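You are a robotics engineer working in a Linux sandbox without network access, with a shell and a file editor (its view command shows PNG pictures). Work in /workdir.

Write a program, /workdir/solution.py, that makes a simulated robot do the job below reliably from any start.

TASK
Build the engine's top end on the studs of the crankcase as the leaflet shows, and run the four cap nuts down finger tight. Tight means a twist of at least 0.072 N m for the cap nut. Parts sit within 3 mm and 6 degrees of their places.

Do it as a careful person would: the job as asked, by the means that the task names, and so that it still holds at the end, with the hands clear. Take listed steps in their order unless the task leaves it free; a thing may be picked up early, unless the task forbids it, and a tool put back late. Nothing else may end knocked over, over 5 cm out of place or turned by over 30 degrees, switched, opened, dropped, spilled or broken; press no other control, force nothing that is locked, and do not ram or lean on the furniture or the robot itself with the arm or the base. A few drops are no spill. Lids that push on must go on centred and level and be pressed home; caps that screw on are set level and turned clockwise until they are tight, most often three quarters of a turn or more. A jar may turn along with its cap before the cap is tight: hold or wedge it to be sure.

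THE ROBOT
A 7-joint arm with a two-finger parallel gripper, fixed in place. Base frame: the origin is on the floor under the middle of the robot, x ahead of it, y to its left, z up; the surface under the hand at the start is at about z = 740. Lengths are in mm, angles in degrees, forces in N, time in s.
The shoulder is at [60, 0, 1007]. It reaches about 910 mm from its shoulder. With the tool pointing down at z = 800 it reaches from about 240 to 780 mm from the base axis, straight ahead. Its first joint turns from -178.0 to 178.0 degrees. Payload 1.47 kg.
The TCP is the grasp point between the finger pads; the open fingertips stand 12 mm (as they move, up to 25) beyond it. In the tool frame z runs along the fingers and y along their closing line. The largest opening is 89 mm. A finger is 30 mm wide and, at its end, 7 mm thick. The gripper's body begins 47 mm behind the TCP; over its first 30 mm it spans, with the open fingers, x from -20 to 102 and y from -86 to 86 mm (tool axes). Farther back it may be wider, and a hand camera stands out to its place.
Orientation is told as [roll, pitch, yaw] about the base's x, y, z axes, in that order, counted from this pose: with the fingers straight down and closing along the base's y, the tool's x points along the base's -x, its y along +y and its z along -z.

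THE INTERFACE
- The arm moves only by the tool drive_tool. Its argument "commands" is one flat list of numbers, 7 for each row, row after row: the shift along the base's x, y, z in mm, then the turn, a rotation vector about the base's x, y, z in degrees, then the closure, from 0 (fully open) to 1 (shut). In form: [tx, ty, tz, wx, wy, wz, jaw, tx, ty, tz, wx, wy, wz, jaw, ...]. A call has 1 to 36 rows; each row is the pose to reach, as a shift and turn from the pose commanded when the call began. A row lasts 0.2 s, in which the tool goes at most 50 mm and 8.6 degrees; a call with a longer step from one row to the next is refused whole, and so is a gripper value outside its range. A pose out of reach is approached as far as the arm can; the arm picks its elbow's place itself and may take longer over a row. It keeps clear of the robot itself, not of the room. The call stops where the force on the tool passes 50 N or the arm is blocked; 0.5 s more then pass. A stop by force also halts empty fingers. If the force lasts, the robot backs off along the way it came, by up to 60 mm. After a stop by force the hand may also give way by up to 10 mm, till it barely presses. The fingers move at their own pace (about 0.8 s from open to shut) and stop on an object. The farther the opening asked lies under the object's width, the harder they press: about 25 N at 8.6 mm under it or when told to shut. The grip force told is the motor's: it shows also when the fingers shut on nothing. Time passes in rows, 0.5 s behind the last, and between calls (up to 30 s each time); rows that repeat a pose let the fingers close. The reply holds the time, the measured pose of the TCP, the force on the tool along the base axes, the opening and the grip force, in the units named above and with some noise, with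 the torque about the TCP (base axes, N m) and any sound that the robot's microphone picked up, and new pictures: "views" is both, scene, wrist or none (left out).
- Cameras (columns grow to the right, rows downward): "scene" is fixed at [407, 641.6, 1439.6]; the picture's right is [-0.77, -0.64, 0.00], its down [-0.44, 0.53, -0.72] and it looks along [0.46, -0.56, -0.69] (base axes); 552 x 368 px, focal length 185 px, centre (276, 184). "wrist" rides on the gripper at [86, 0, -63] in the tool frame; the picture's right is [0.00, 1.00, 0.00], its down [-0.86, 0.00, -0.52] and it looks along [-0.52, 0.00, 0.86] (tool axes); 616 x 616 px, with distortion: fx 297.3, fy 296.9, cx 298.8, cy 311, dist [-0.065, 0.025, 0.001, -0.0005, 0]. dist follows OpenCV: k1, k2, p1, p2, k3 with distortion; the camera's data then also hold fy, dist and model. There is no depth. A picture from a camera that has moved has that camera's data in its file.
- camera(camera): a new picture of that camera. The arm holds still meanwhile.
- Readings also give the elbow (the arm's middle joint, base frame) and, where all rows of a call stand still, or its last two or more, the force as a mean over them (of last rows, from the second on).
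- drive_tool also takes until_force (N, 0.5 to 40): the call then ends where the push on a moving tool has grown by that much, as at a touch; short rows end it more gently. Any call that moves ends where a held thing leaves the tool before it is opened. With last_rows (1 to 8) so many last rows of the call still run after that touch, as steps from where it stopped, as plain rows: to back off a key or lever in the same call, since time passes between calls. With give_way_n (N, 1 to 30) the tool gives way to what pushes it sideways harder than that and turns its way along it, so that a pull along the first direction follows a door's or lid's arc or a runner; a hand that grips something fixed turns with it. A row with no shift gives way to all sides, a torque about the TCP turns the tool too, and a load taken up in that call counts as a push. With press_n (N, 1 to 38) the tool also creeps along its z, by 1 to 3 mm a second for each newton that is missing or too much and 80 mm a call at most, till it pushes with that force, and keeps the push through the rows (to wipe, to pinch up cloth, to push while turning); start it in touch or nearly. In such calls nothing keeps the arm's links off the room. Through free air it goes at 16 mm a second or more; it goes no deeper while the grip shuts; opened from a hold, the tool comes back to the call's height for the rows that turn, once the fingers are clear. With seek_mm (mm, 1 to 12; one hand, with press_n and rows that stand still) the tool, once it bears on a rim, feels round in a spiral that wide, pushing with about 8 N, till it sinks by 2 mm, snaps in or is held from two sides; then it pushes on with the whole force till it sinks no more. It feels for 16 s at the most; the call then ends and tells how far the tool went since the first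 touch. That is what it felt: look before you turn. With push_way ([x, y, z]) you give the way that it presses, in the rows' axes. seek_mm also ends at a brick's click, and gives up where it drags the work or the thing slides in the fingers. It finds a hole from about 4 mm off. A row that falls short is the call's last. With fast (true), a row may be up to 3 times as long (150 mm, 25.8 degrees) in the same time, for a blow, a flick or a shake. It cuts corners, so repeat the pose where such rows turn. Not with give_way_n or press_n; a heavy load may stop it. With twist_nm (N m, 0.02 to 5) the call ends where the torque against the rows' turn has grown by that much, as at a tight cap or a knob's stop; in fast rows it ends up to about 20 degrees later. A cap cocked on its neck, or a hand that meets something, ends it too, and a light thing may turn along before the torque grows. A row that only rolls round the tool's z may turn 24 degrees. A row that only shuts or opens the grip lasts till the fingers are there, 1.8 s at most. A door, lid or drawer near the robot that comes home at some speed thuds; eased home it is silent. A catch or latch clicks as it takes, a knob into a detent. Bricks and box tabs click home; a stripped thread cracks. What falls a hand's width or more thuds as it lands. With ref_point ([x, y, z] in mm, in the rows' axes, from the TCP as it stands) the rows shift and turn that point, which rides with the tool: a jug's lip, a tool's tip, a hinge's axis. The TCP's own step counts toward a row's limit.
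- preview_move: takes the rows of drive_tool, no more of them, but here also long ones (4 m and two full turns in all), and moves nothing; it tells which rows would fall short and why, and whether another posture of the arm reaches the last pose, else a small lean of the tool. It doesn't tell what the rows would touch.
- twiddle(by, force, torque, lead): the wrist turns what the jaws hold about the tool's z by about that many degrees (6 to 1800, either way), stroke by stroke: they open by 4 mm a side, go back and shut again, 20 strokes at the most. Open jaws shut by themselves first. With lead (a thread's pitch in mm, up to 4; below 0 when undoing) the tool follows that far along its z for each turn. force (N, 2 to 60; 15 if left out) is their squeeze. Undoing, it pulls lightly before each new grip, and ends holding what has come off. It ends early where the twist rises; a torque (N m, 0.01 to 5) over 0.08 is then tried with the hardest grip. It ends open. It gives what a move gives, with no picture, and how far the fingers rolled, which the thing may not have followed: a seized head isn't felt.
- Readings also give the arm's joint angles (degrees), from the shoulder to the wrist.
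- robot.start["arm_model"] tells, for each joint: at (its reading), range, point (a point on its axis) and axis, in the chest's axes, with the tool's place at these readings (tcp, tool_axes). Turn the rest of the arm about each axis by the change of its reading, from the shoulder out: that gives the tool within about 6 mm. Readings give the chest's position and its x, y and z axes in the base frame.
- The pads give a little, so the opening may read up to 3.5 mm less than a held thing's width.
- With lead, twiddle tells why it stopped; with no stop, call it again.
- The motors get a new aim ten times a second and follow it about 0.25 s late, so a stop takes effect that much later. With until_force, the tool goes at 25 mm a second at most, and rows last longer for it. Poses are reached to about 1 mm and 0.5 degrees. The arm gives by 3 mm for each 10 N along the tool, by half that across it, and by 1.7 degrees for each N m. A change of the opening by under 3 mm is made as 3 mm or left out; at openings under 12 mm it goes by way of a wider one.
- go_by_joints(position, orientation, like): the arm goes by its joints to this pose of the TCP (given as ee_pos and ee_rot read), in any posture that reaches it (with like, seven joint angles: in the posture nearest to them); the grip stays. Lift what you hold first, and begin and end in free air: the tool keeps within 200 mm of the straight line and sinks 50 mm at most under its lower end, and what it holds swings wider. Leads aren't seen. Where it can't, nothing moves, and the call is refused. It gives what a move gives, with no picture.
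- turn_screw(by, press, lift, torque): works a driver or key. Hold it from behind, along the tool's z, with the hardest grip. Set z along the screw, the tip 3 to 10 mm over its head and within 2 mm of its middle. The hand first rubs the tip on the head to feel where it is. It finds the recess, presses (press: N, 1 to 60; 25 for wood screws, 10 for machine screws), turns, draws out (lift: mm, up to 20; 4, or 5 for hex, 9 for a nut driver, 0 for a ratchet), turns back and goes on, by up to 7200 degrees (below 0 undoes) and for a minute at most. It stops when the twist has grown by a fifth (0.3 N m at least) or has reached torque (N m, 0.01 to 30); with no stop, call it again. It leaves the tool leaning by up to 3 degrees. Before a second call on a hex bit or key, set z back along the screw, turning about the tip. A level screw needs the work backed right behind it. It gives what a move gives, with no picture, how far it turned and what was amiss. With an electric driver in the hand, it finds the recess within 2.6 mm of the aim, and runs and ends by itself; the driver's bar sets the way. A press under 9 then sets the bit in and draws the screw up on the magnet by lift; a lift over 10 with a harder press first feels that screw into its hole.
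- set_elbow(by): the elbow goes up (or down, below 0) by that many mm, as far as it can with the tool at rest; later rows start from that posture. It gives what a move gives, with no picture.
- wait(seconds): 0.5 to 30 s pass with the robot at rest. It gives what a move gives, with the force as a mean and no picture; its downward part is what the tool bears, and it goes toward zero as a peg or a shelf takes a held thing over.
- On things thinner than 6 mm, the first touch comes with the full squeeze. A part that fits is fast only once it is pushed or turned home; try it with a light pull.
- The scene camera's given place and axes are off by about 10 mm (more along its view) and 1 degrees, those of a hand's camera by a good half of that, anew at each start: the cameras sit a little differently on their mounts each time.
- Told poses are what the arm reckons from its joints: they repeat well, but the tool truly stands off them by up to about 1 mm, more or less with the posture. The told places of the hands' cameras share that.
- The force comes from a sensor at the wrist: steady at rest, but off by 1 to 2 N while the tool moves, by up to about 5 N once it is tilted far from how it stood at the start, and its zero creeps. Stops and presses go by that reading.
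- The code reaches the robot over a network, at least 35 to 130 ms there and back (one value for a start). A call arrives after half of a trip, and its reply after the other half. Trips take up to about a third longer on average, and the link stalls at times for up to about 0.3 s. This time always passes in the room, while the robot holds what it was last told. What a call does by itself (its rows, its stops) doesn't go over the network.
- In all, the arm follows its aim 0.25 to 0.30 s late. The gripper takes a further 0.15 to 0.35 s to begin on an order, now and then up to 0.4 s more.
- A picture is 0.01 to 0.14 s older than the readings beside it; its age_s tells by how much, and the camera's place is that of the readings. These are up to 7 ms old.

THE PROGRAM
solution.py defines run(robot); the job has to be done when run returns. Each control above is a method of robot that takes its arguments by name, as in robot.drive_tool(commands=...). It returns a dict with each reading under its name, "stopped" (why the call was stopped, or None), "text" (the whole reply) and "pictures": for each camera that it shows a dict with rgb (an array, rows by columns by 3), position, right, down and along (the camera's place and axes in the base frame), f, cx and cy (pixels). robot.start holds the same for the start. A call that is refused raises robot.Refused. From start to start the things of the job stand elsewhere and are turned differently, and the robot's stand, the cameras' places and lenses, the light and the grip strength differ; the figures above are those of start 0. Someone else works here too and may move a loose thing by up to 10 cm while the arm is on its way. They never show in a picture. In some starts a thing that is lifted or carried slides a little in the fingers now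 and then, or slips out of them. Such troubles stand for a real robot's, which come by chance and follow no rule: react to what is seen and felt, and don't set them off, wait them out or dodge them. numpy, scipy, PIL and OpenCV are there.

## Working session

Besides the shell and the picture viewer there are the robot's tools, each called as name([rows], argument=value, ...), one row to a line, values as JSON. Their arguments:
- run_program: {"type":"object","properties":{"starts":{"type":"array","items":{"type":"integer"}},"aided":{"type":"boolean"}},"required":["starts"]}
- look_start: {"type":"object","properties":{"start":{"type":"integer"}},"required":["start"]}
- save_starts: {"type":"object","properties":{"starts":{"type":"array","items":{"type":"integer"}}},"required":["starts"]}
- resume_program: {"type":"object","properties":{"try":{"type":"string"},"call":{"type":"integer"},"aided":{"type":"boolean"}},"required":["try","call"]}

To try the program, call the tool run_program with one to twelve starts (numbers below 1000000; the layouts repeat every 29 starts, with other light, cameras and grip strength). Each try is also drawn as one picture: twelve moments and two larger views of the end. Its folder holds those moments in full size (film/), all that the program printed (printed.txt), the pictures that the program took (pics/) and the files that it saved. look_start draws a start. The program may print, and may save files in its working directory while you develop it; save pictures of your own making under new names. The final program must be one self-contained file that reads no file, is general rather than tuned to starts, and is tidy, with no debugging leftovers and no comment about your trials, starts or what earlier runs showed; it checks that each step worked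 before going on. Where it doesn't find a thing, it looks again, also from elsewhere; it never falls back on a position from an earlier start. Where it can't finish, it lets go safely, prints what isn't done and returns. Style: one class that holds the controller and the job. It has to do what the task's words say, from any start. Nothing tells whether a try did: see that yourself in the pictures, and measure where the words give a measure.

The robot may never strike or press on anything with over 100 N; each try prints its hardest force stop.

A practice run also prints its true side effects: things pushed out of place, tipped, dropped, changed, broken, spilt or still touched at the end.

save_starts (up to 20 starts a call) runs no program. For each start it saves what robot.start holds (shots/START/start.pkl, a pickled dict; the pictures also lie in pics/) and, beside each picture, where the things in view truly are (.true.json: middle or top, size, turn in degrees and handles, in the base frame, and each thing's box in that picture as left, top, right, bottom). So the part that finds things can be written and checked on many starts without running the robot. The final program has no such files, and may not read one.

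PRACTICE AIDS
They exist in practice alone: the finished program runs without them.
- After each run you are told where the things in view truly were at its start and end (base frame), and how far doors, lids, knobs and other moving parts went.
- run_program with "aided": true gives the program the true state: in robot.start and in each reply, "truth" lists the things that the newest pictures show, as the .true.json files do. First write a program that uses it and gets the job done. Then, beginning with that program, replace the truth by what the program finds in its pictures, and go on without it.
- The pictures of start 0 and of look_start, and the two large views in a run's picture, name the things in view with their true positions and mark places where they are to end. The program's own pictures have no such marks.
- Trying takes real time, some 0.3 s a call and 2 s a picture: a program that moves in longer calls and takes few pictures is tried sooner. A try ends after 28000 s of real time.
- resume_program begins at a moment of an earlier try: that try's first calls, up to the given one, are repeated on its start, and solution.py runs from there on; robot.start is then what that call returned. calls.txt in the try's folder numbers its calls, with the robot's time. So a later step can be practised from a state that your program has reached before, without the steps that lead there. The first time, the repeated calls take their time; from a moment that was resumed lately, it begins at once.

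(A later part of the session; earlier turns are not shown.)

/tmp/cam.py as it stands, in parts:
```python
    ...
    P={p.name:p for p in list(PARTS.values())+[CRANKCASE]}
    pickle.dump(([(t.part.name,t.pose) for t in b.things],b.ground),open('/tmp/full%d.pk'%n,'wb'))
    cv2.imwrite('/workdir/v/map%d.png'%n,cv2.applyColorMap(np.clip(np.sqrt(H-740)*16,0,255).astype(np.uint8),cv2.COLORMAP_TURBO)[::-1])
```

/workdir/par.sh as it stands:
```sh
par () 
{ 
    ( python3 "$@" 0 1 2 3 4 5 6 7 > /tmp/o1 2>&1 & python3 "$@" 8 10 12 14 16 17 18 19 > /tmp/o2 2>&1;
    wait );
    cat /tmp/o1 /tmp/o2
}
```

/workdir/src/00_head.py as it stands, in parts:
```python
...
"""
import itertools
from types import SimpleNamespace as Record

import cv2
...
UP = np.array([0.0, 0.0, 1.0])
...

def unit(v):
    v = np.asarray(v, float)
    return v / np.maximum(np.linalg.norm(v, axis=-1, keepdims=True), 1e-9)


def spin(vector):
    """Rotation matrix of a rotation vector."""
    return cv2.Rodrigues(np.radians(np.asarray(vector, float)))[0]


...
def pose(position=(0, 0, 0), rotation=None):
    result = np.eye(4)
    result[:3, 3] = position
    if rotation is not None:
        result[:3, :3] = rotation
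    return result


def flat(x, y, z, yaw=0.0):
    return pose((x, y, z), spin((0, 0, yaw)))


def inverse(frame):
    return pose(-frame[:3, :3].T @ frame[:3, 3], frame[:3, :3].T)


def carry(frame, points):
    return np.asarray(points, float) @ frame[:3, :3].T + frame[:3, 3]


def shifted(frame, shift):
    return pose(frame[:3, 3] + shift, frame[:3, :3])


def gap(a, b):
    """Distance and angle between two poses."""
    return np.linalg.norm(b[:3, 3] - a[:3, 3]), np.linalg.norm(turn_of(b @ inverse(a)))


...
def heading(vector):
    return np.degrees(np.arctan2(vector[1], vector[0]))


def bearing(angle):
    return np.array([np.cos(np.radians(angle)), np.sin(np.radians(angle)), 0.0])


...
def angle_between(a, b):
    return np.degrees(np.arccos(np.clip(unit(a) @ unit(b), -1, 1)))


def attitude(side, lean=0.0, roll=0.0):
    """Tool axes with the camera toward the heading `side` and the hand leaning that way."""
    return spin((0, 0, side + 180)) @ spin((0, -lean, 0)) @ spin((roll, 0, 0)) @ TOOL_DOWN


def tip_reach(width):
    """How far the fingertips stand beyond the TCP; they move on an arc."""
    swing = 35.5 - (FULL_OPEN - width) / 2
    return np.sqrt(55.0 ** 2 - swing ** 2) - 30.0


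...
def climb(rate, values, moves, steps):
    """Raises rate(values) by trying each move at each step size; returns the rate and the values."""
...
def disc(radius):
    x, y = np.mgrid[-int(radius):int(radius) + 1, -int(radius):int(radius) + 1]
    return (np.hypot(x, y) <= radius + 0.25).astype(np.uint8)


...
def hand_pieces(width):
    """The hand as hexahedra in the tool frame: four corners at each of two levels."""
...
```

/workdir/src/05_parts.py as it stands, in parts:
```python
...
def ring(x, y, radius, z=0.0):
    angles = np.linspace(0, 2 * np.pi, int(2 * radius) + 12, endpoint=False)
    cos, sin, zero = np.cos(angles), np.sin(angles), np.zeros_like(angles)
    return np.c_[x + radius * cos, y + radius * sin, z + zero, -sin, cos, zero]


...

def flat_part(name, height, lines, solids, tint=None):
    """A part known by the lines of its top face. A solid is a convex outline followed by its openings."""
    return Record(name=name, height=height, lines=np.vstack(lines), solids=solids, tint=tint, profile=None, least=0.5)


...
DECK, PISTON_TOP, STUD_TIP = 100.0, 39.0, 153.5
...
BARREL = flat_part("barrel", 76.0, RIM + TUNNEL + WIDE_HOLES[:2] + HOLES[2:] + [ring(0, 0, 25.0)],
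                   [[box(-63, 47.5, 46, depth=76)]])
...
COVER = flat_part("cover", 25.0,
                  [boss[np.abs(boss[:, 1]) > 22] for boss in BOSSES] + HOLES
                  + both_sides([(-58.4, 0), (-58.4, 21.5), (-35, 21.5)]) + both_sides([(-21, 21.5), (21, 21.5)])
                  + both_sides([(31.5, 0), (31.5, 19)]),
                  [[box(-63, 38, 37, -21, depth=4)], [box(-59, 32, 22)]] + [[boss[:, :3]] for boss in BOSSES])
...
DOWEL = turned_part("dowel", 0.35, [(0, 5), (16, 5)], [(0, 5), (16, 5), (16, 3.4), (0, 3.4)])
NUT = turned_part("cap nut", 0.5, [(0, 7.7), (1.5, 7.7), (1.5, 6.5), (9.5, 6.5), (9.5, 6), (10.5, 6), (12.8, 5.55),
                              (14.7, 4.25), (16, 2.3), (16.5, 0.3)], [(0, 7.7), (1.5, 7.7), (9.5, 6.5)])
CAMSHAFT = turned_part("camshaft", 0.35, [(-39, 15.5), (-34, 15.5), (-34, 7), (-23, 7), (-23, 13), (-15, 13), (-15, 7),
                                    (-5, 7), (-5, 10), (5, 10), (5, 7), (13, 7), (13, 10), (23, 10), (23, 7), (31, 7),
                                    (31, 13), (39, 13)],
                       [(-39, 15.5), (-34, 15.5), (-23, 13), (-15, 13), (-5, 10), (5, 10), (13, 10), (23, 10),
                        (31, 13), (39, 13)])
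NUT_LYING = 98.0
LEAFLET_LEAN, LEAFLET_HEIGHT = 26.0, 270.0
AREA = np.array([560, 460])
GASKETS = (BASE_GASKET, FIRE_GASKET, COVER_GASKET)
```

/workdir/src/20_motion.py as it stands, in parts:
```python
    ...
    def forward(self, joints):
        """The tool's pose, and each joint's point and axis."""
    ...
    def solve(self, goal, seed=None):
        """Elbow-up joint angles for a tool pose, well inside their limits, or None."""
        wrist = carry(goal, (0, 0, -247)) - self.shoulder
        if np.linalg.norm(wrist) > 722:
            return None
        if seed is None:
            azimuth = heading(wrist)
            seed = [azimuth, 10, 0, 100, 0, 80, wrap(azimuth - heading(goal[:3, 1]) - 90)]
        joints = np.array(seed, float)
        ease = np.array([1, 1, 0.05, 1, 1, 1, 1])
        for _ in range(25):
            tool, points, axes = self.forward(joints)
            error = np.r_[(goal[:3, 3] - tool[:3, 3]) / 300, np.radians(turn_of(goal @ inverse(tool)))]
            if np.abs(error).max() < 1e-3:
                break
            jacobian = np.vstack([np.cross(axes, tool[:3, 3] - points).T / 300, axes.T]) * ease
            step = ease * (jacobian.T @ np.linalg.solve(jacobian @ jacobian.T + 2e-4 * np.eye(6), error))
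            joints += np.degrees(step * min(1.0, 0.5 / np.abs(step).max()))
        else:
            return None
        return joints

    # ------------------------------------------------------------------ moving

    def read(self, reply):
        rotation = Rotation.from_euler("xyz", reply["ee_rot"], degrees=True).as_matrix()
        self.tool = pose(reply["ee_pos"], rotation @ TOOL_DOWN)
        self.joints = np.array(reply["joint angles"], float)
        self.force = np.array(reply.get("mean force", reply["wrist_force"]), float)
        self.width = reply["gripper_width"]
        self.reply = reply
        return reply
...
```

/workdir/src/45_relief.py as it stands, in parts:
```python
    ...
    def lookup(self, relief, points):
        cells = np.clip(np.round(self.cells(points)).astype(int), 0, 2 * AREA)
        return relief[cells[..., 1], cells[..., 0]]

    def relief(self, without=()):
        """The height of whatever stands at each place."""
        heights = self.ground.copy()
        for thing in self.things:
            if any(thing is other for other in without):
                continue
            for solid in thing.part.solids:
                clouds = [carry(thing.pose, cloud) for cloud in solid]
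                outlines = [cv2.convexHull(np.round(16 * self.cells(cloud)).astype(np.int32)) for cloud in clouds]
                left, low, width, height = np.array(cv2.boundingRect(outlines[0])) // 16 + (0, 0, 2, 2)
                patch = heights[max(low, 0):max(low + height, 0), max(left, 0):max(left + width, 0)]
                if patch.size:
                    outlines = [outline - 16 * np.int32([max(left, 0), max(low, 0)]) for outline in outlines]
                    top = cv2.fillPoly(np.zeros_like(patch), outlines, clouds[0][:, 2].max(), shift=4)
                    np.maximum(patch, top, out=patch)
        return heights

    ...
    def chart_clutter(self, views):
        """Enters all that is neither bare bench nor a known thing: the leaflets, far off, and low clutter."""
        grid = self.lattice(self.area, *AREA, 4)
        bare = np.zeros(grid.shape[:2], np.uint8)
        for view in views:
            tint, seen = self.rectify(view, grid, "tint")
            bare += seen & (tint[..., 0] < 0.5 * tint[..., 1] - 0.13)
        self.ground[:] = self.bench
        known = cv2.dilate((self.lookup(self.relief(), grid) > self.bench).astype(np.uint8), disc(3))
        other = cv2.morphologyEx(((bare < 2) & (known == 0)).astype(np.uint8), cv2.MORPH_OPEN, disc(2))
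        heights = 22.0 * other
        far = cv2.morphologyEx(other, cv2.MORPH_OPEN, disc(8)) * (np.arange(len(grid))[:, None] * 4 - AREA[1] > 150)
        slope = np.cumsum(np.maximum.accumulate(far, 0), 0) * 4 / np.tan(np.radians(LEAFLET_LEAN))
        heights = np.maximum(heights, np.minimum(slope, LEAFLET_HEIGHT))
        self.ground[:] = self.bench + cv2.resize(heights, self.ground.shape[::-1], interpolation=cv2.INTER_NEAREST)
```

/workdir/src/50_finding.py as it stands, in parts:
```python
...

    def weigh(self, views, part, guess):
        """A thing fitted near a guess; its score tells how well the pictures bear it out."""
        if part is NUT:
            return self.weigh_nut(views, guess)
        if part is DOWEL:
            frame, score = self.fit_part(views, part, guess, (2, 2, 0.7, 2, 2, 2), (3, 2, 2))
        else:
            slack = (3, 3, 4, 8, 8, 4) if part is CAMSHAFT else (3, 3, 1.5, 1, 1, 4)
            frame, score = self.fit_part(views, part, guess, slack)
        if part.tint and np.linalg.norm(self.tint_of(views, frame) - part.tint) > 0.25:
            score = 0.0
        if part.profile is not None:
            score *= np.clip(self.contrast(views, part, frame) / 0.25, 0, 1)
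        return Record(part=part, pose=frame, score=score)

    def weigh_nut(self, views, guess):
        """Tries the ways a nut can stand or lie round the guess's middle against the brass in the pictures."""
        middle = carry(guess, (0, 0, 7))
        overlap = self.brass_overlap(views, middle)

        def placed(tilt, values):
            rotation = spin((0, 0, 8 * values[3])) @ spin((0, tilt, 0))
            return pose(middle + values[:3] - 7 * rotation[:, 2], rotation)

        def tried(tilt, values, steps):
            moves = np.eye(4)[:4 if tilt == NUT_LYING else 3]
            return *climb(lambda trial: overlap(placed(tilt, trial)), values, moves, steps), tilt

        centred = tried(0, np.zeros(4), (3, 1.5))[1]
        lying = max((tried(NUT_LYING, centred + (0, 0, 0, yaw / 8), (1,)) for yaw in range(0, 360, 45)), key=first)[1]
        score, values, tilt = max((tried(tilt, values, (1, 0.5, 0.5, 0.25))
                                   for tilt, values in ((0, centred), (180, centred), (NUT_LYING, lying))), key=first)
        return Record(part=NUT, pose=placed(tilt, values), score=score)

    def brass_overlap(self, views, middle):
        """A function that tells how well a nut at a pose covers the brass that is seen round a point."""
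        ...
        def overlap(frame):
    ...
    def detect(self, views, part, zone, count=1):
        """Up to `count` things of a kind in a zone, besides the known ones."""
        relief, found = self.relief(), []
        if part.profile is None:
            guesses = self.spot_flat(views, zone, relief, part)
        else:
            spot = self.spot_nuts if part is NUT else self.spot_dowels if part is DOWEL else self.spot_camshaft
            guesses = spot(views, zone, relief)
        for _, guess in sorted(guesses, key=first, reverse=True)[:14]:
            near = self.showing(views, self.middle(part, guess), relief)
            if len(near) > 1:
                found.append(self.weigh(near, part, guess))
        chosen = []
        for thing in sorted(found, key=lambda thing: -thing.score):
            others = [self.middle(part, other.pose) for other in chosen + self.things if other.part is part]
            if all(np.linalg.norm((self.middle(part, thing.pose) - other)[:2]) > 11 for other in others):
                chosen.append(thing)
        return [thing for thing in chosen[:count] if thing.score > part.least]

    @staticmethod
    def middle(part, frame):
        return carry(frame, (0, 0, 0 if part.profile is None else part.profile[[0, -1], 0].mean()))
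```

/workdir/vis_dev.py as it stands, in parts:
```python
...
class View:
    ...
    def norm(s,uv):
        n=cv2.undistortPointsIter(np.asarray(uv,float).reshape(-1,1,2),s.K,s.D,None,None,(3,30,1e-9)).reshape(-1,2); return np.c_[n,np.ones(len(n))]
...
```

View /workdir/v/a.png

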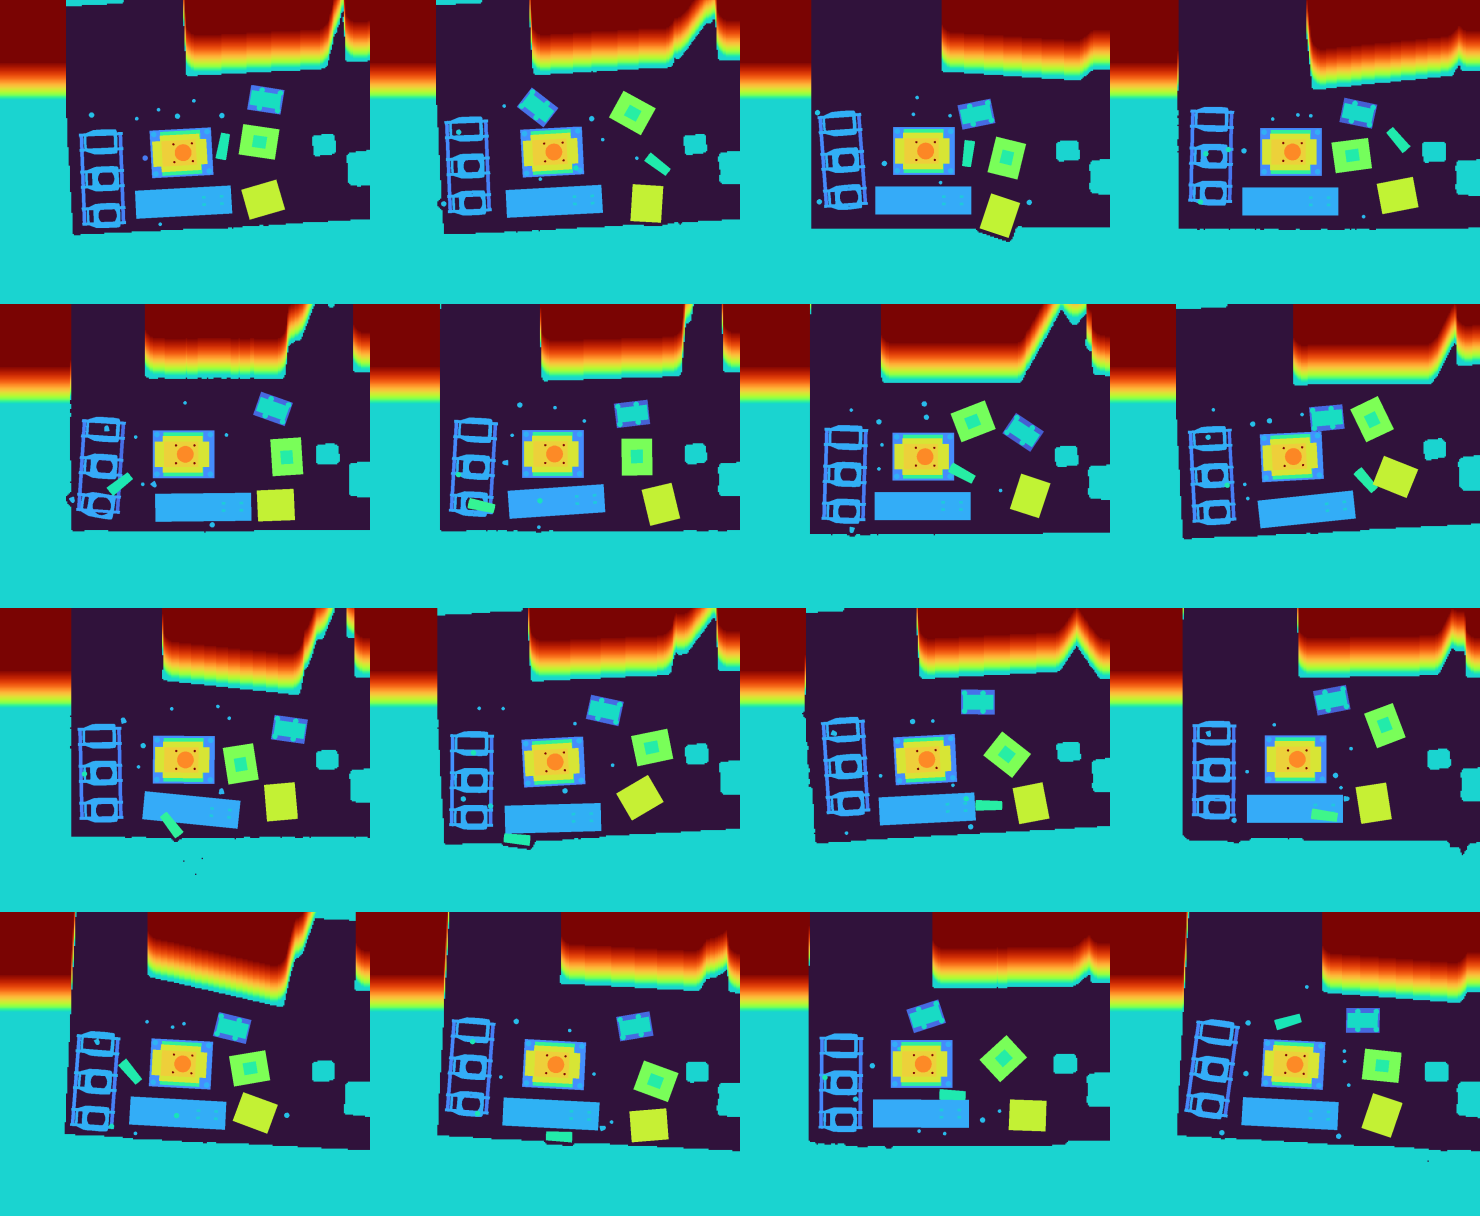

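```bash
cd /workdir
python3 - <<'E'
s=open('src/45_relief.py').read()
i=s.index("        self.ground[:] = self.bench\n")
s=s[:i]+'''        bare = cv2.morphologyEx((bare > 1).astype(np.uint8), cv2.MORPH_OPEN, disc(1))
        wide = cv2.morphologyEx(bare, cv2.MORPH_OPEN, disc(3))
        top = cv2.fillConvexPoly(np.zeros_like(bare), cv2.convexHull(cv2.findNonZero(wide)), 1)
        self.ground[:] = self.bench
        known = cv2.dilate((self.lookup(self.relief(), grid) > self.bench).astype(np.uint8), disc(3))
        clutter = cv2.morphologyEx(top * (1 - bare) * (1 - known), cv2.MORPH_OPEN, disc(2))
        far = cv2.morphologyEx((1 - bare) * (1 - known), cv2.MORPH_OPEN, disc(8))
        far[:(AREA[1] + 150) // 4] = 0
        slope = np.cumsum(np.maximum.accumulate(far, 0), 0) * 4 / np.tan(np.radians(LEAFLET_LEAN))
        heights = np.maximum(22.0 * clutter, np.minimum(slope, LEAFLET_HEIGHT))
        self.ground[:] = self.bench + cv2.resize(heights, self.ground.shape[::-1], interpolation=cv2.INTER_NEAREST)
        self.bench_top = cv2.resize(top, self.ground.shape[::-1], interpolation=cv2.INTER_NEAREST)

    def chart(self, without=()):
        """The relief, widened by each of the margins."""
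        layers = [self.relief(without)]
        for growth in np.diff(MARGINS, prepend=0):
            layers.append(cv2.dilate(layers[-1], disc(growth)))
        return layers[1:]

    def leeway(self, chart, tool, width, level, joints=None, load=None):
        """How far the hand could sink before it comes too near to anything; wider margins at a higher level."""
        fingers, body = hand_points(round(width))
        groups = [(carry(tool, fingers), level, 0.5), (carry(tool, body), level + 1, MARGINS[level + 1])]
        if load is not None:
            groups.append((carry(tool, load), level + 1, 0.0))
        if joints is not None:
            _, points, axes = self.forward(joints)
            balls = [(carry(tool, (0, 0, z)), 41) for z in (-175, -210, -245, -280)] + [(points[5], 55)]
            balls += [(points[5] - length * axes[4], 48) for length in range(45, 280, 45)]
            groups.append((np.vstack([centre + radius * BOWL for centre, radius in balls]), max(level + 2, 3), 8.0))
        return min(np.min(points[:, 2] - self.lookup(chart[layer], points)) - under for points, layer, under in groups)
'''
open('src/45_relief.py','w').write(s)
s=open('src/00_head.py').read()
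s=s.replace("import itertools\n","import functools\nimport itertools\n")
s=s.rstrip()+'''


@functools.cache
def hand_points(width):
    """Points on the fingers and on the rest of the hand, close enough that no stud fits between them."""
    def skin(piece, spacing):
        piece = piece.reshape(2, 2, 2, 3)
        counts = [int(np.linalg.norm(np.diff(piece, axis=axis), axis=-1).max() / spacing) + 2 for axis in range(3)]
        a, b, c = (np.linspace((1, 0), (0, 1), count) for count in counts)
        outer = np.pad(np.zeros(np.subtract(counts, 2), bool), 1, constant_values=True)
        return np.einsum("ai,bj,ck,ijkn->abcn", a, b, c, piece)[outer]

    pieces = hand_pieces(width)
    return np.vstack([skin(piece, 4.5) for piece in pieces[:8]]), np.vstack([skin(piece, 7) for piece in pieces[8:]])

'''
open('src/00_head.py','w').write(s)
s=open('src/05_parts.py').read()
s=s.replace("AREA = np","MARGINS = (1, 3, 6, 10, 16, 24)\nBOWL = np.vstack([ring(0, 0, np.sin(angle), -np.cos(angle))[:, :3] for angle in np.radians([10, 30, 50, 70, 90])])\nAREA = np")
open('src/05_parts.py','w').write(s)

s=open('src/50_finding.py').read()
s=s.replace("    def weigh(self, views, part, guess):","    def weigh(self, views, part, guess, relief):").replace("return self.weigh_nut(views, guess)","return self.weigh_nut(views, guess, relief)").replace("def weigh_nut(self, views, guess):","def weigh_nut(self, views, guess, relief):")
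s=s.replace('''            moves = np.eye(4)[:4 if tilt == NUT_LYING else 3]
            return *climb(lambda trial: overlap(placed(tilt, trial)), values, moves, steps), tilt
''','''            def rate(trial):
                foot = middle[2] + trial[2] - (9.5 if tilt == 180 else 7)
                return overlap(placed(tilt, trial)) - 0.012 * np.abs(foot - supports).min()

            return *climb(rate, values, np.eye(4)[:4 if tilt == NUT_LYING else 3], steps), tilt
''').replace('''        overlap = self.brass_overlap(views, middle)

''','''        overlap = self.brass_overlap(views, middle)
        supports = self.lookup(relief, middle + ring(0, 0, 4)[:, :3])

''')
s=s.replace('''        for _, guess in sorted(guesses, key=first, reverse=True)[:14]:''','''        for promise, guess in sorted(guesses, key=first, reverse=True)[:14]:''')
s=s.replace('''                found.append(self.weigh(near, part, guess))
''','''                thing = self.weigh(near, part, guess, relief)
                found.append((thing.score + promise / 2, thing))
''').replace("for thing in sorted(found, key=lambda thing: -thing.score):","for _, thing in sorted(found, key=first, reverse=True):")
s=s.replace('''            if all(np.linalg.norm((self.middle(part, thing.pose) - other)[:2]) > 11 for other in others):
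                chosen.append(thing)
        return [thing for thing in chosen[:count] if thing.score > part.least]
''','''            apart = all(np.linalg.norm((self.middle(part, thing.pose) - other)[:2]) > 11 for other in others)
            if apart and thing.score > part.least:
                chosen.append(thing)
        return chosen[:count]
''')
open('src/50_finding.py','w').write(s)

s=open('src/20_motion.py').read()
s=s.replace('''        """Elbow-up joint angles for a tool pose, well inside their limits, or None."""''','''        """Elbow-up joint angles for a tool pose, or None."""''')
s=s.replace('''        return joints

''','''        return joints

    def posture(self, goal, seed=None, spare=1.0):
        """Joint angles for a pose that keep so much of the usual reserve from their limits, or None."""
        joints = self.solve(goal, seed)
        if joints is None:
            return None
        low, high = (self.arm.limits + spare * JOINT_RESERVE * (1, -1)).T
        return joints if np.all((low < joints) & (joints < high)) and joints[5] > 12 * spare else None

''',1)
open('src/20_motion.py','w').write(s)
s=open('src/05_parts.py').read()
s=s.replace("AREA = np","JOINT_RESERVE = np.array([[10], [10], [10], [18], [15], [10], [18]])\nAREA = np")
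open('src/05_parts.py','w').write(s)
E
cat > src/60_grasps.py <<'E'

    # ------------------------------------------------------------------ choosing a grasp

    @staticmethod
    def pinch(point, rotation, on_pad, opening, hold, cost, squeeze=0.0):
        """A grasp that puts a spot of the pads, given as (x, distance from the tips), at a point."""
        tool = pose(point - rotation @ (on_pad[0], 0, tip_reach(hold) - on_pad[1]), rotation)
        return Record(tool=tool, opening=opening, hold=hold, squeeze=squeeze, cost=cost)

    def grasps(self, thing):
        """All the ways to take a thing, with what speaks against each as its cost."""
        part, frame, axes = thing.part, thing.pose, thing.pose[:3, :3]
        if part.tint:
            for side, lean in itertools.product((0, 180), (0, 20, 35, 39, -20, -35, -45, -55)):
                corner = carry(frame, bearing(side) * 27 * np.sign(lean) - 4.5 * UP if lean else (-5, 0, -4.5))
                yield self.pinch(corner, axes @ attitude(side, lean), (15 * np.sign(lean), 0), 84, 74, abs(lean) / 30, 71)
        elif part is COVER:
            for side in (0, 180):
                yield self.pinch(carry(frame, (-3, 0, 0)), axes @ attitude(side), (0, 16), 62, 44, side / 360)
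        elif part.profile is None:
            x, y, opening, hold = (0, 33, 37, 25.6) if part is BARREL else (-6, 32.3, 38, 26.8)
            for side, wall in itertools.product((0, 180), (1, -1)):
                yield self.pinch(carry(frame, (x, wall * y, 0)), axes @ attitude(side), (0, 17), opening, hold, side / 360)
        elif part is CAMSHAFT:
            level = spin((0, 0, heading(axes[:, 2]))) @ spin((0, angle_between(axes[:, 2], UP) - 90, 0))
            for side, lean, roll in itertools.product((0, 180), (0, 15, -15, 30, -30), (0, 10, -10, 20, -20)):
                yield self.pinch(carry(frame, (0, 0, 9)), level @ attitude(side, lean, roll), (0, 6), 32, 21,
                                 side / 360 + abs(lean) / 10 + abs(roll) / 7)
        elif abs(axes[2, 2]) > 0.7:
            yield from self.standing_grasps(thing)
        else:
            yield from self.lying_grasps(thing)

    def standing_grasps(self, thing):
        """Grasps of a dowel or nut that stands on either end; the lower corners of the pads just clear its footing."""
        part, upright = thing.part, thing.pose[2, 2] > 0
        foot = carry(thing.pose, (0, 0, 0 if upright else part.height))
        hold = 10 if part is DOWEL else 13 if upright else 15.5
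        for side, lean in itertools.product(range(0, 360, 15), (0, 12, -12, 24, -24, 30, -30, 36, -40, -50)):
            sine = np.sin(np.radians(abs(lean)))
            edge = 3.5 + 4 * sine if upright else 9.0
            x = np.sign(lean) * np.clip(15 - (edge - 1.2) / max(sine, 0.1), 0, 9)
            edge = max(edge, 1.2 + (15 - abs(x)) * sine)
            for opening in (hold + 13, hold + 7):
                yield self.pinch(foot + edge * UP, attitude(side, lean), (x, 0), opening, hold,
                                 abs(lean) / 20 + (hold + 13 - opening) / 4)

    def lying_grasps(self, thing):
        """Grasps of a dowel or nut on its side: across its axis, or end to end."""
        part, radius = thing.part, thing.part.profile[0, 1]
        across = carry(thing.pose, (0, 0, 1 if part is NUT else part.height / 2))
        for turn, lean in itertools.product((0, 180, 90, 270), (0, 15, -15, 25, -25, 35, -35, -45, -55)):
            point, hold = (self.middle(part, thing.pose), part.height) if turn % 180 else (across, 2 * radius)
            sine, cosine = np.sin(np.radians(abs(lean))), np.cos(np.radians(lean))
            depth = min(4.0, radius - 2)
            x = np.sign(lean) * np.clip(15 - (radius - 1.2 - depth * cosine) / max(sine, 0.1), 0, 11)
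            point = point + UP * max(0.0, (15 - abs(x)) * sine * (lean != 0) + depth * cosine + 1.2 - radius)
            for opening in (hold + 12, hold + 6):
                yield self.pinch(point, attitude(heading(thing.pose[:3, 2]) + turn, lean), (x, depth), opening, hold,
                                 abs(lean) / 40 + (hold + 12 - opening) / 4 + turn % 180 / 90)

    def room(self, chart, tool, widths):
        """The highest level of margins that the hand keeps at a pose, or -1."""
        for level in range(4):
            if min(self.leeway(chart, tool, width, level) for width in widths) < 0:
                return level - 1
        return 3

    def reachable(self, chart, tool, width):
        """Whether the arm can come straight down to a pose, and get there from above the studs."""
        joints = self.posture(tool)
        if joints is None or self.leeway(chart, tool, width, 0, joints) < 0:
            return False
        way = self.ascent(tool, joints, self.bench + CRUISE)
        return len(way) > 1 and not way[1].drawn and way[-1].tool[2, 3] > self.bench + CRUISE - 1 and all(
            self.leeway(chart, step.tool, width, 1, step.joints) >= 0 for step in way if step.drawn)

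    def choose(self, thing, sequel, chart=None):
        """The best grasp; sequel(grasp) tells the cost of what is to follow it, or None if that can't be done."""
        chart, options, best = chart or self.chart([thing]), [], None
        for grasp in self.grasps(thing):
            room = self.room(chart, grasp.tool, (grasp.opening, grasp.hold))
            if room >= 0:
                grasp.grip = inverse(grasp.tool) @ thing.pose
                grasp.cost += (3.0, 1.2, 0.4, 0.0)[room]
                grasp.cost += 4 * sum(np.all(np.less(gap(grasp.tool, tool), (12, 25))) for tool in self.failed)
                options.append(grasp)
        for grasp in sorted(options, key=lambda grasp: grasp.cost):
            if best and grasp.cost >= best.cost:
                break
            if self.posture(grasp.tool) is not None and (more := sequel(grasp)) is not None:
                grasp.cost += more
                if (not best or grasp.cost < best.cost) and self.reachable(chart, grasp.tool, grasp.opening):
                    best = grasp
        return best

    def seating(self, chart, part, seat, grip, release):
        """The best way to bring a held part down onto its seat: the part's pose there, and how far it must fall."""
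        entry = self.entry_height(part, seat)
        best = None
        for turn in range(0, 360, 15) if part in (DOWEL, NUT) else (0,):
            target = seat @ flat(0, 0, 0, turn)
            above = shifted(target, entry * UP) @ inverse(grip)
            falls = [max(0.0, entry - self.leeway(chart, above, release, level)) for level in (0, 1)]
            cost = falls[0] / 12 + min(falls[1] - falls[0], 20) / 30
            if falls[0] > entry - 6 or best and cost >= best.cost:
                continue
            low = shifted(target, falls[0] * UP) @ inverse(grip)
            joints = self.posture(shifted(above, 20 * UP))
            if joints is not None and (lower := self.posture(low, joints)) is not None:
                cost += abs(joints[6]) / 200
                if (not best or cost < best.cost) and self.leeway(chart, low, release, 0, lower) > -0.1:
                    best = Record(target=target, fall=falls[0], entry=entry, cost=cost)
        return best

    def entry_height(self, part, seat):
        """How far over its seat a part is when it meets the studs' tips."""
        if part is CAMSHAFT:
            return 25.0
        return self.engine[2, 3] + STUD_TIP - seat[2, 3] + (part.height if part.profile is None else 0)
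E
cat > src/55_travel.py <<'E'

    # ------------------------------------------------------------------ getting about

    def ascent(self, tool, joints, height):
        """Steps from a pose up toward a height, drawn sideways only as far as the arm's reach demands."""
        way = [Record(tool=tool, joints=joints, drawn=False)]
        outward = unit((tool[:3, 3] - self.shoulder) * (1, 1, 0))
        while (last := way[-1]).tool[2, 3] < height - 0.5:
            for pull in (0, -6, -12, 8, -20, -30, 20):
                tool = shifted(last.tool, UP * min(25, height - last.tool[2, 3]) + pull * outward)
                if (joints := self.posture(tool, last.joints, 0.7)) is not None:
                    way.append(Record(tool=tool, joints=joints, drawn=last.drawn or pull != 0))
                    break
            else:
                break
        return way
E
python3 - <<'E'
s=open('/workdir/src/05_parts.py').read()
s=s.replace("AREA = np","CRUISE = 310.0\nAREA = np")
s=s.replace("def flat_part(","class Record:\n    pass\n\n\ndef flat_part(") if 0 else s
open('/workdir/src/05_parts.py','w').write(s)
s=open('/workdir/src/00_head.py').read()
s=s.replace("from types import SimpleNamespace as Record\n","")
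s=s.replace('''def unit(v):''','''class Record:
    """A bundle of named values that equals only itself."""

    def __init__(self, **values):
        self.__dict__.update(values)


def unit(v):''',1)
open('/workdir/src/00_head.py','w').write(s)
s=open('/workdir/src/45_relief.py').read()
s=s.replace("if any(thing is other for other in without):","if thing in without:")
open('/workdir/src/45_relief.py','w').write(s)
E
sed -i 's/b.weigh(near,part,g,[^;]*;/b.weigh(near,part,g,R);/; s/,b.ground),open/,b.ground,b.bench_top),open/' /tmp/cam.py
./mk.sh; . ./par.sh; par /tmp/cam.py | cut -c1-140
```

```text
0 | 4s 0.59 0.57F 0.28F | 2s 0.88 0.88 0.86 0.82 0.23F 0.21F | 5s 0.61 0.60 0.58 0.51
1 | 4s 0.66 0.51F | 3s 0.89 0.81 0.61 0.64T 0.24F 0.23F | 4s 0.76 0.70 0.66 0.61 0.38F
2 | 4s 0.59 0.25F | 2s 0.81 0.77 0.75 0.72 0.30F 0.24F | 5s 0.82 0.69 0.65 0.67 0.31F
3 | 3s 0.63 0.57F | 3s 0.88 0.85 0.81 0.74 0.46F | 4s 0.72 0.69 0.66 0.62
4 | 4s 0.58(3) 0.39F 0.24F | 2s 0.84 0.81 0.74 0.70(3) | 5s 0.67 0.64 0.60 0.52 0.48F 0.41F
5 | 3s 0.69 | 3s 0.90 0.87 0.86 0.83 | 4s 0.83 0.75 0.77 0.74 0.26F
6 | 3s 0.48(5) 0.46F | 2s 0.88 0.88 0.85 0.67 | 4s 0.74 0.70 0.65 0.62 0.28F 0.21F
7 | 4s 0.59 0.29F 0.22F | 2s 0.91 0.90 0.88 0.82 0.32F 0.26F | 4s 0.76 0.73 0.71 0.56 0.33F 0.31F
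8 | 5s 0.63(3) 0.43F | 3s 0.89 0.86 0.86 0.70 0.29F 0.26F | 5s 0.71 0.71 0.68 0.61 0.20F
10 | 4s 0.58 | 3s 0.86 0.82 0.85 0.74(5)T 0.21F | 4s 0.59 0.56 0.55 0.45
12 | 4s 0.64 0.32F 0.24F | 3s 0.88 0.82 0.83 0.68 | 5s 0.77 0.77 0.76 0.74 0.21F
14 | 3s 0.47(4) 0.22F | 3s 0.89 0.81 0.73 0.77 | 4s 0.67 0.65 0.65 0.54 0.45F
16 | 4s 0.64 0.35F 0.24F | 3s 0.82 0.73 0.74 0.73(8)T 0.41F 0.33F | 4s 0.83 0.73 0.69 0.66 0.34F 0.23F
17 | 3s 0.59 0.30F 0.22F | 2s 0.88 0.87 0.83 0.78 0.34F | 4s 0.72 0.68 0.65 0.64
18 | 4s 0.68 0.67F | 3s 0.90 0.88 0.80 0.77 0.47F 0.27F | 4s 0.78 0.77 0.81 0.73 0.22F
19 | 3s 0.56 0.41F | 3s 0.90 0.90 0.88 0.87 0.35F 0.21F | 4s 0.77 0.71 0.67 0.66 0.21F
```

```bash
cd /workdir; ls; wc -l src/*.py dev/*.py
```

```text
__pycache__
base_dev.py
cal0.npy
cal0.py
dev
last.sh
lib.py
m2.py
m3.py
meas.py
mk.sh
mont.py
off.py
par.sh
pics
runs
shots
solution.py
src
start0
t1.py
v
vis_dev.py
  165 src/00_head.py
  102 src/05_parts.py
   20 src/10_init.py
   99 src/20_motion.py
  112 src/30_camera.py
   90 src/40_edges.py
   72 src/45_relief.py
  207 src/50_finding.py
   16 src/55_travel.py
  120 src/60_grasps.py
    7 dev/e1.py
   48 dev/survey.py
   78 dev/x.py
 1136 total
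```

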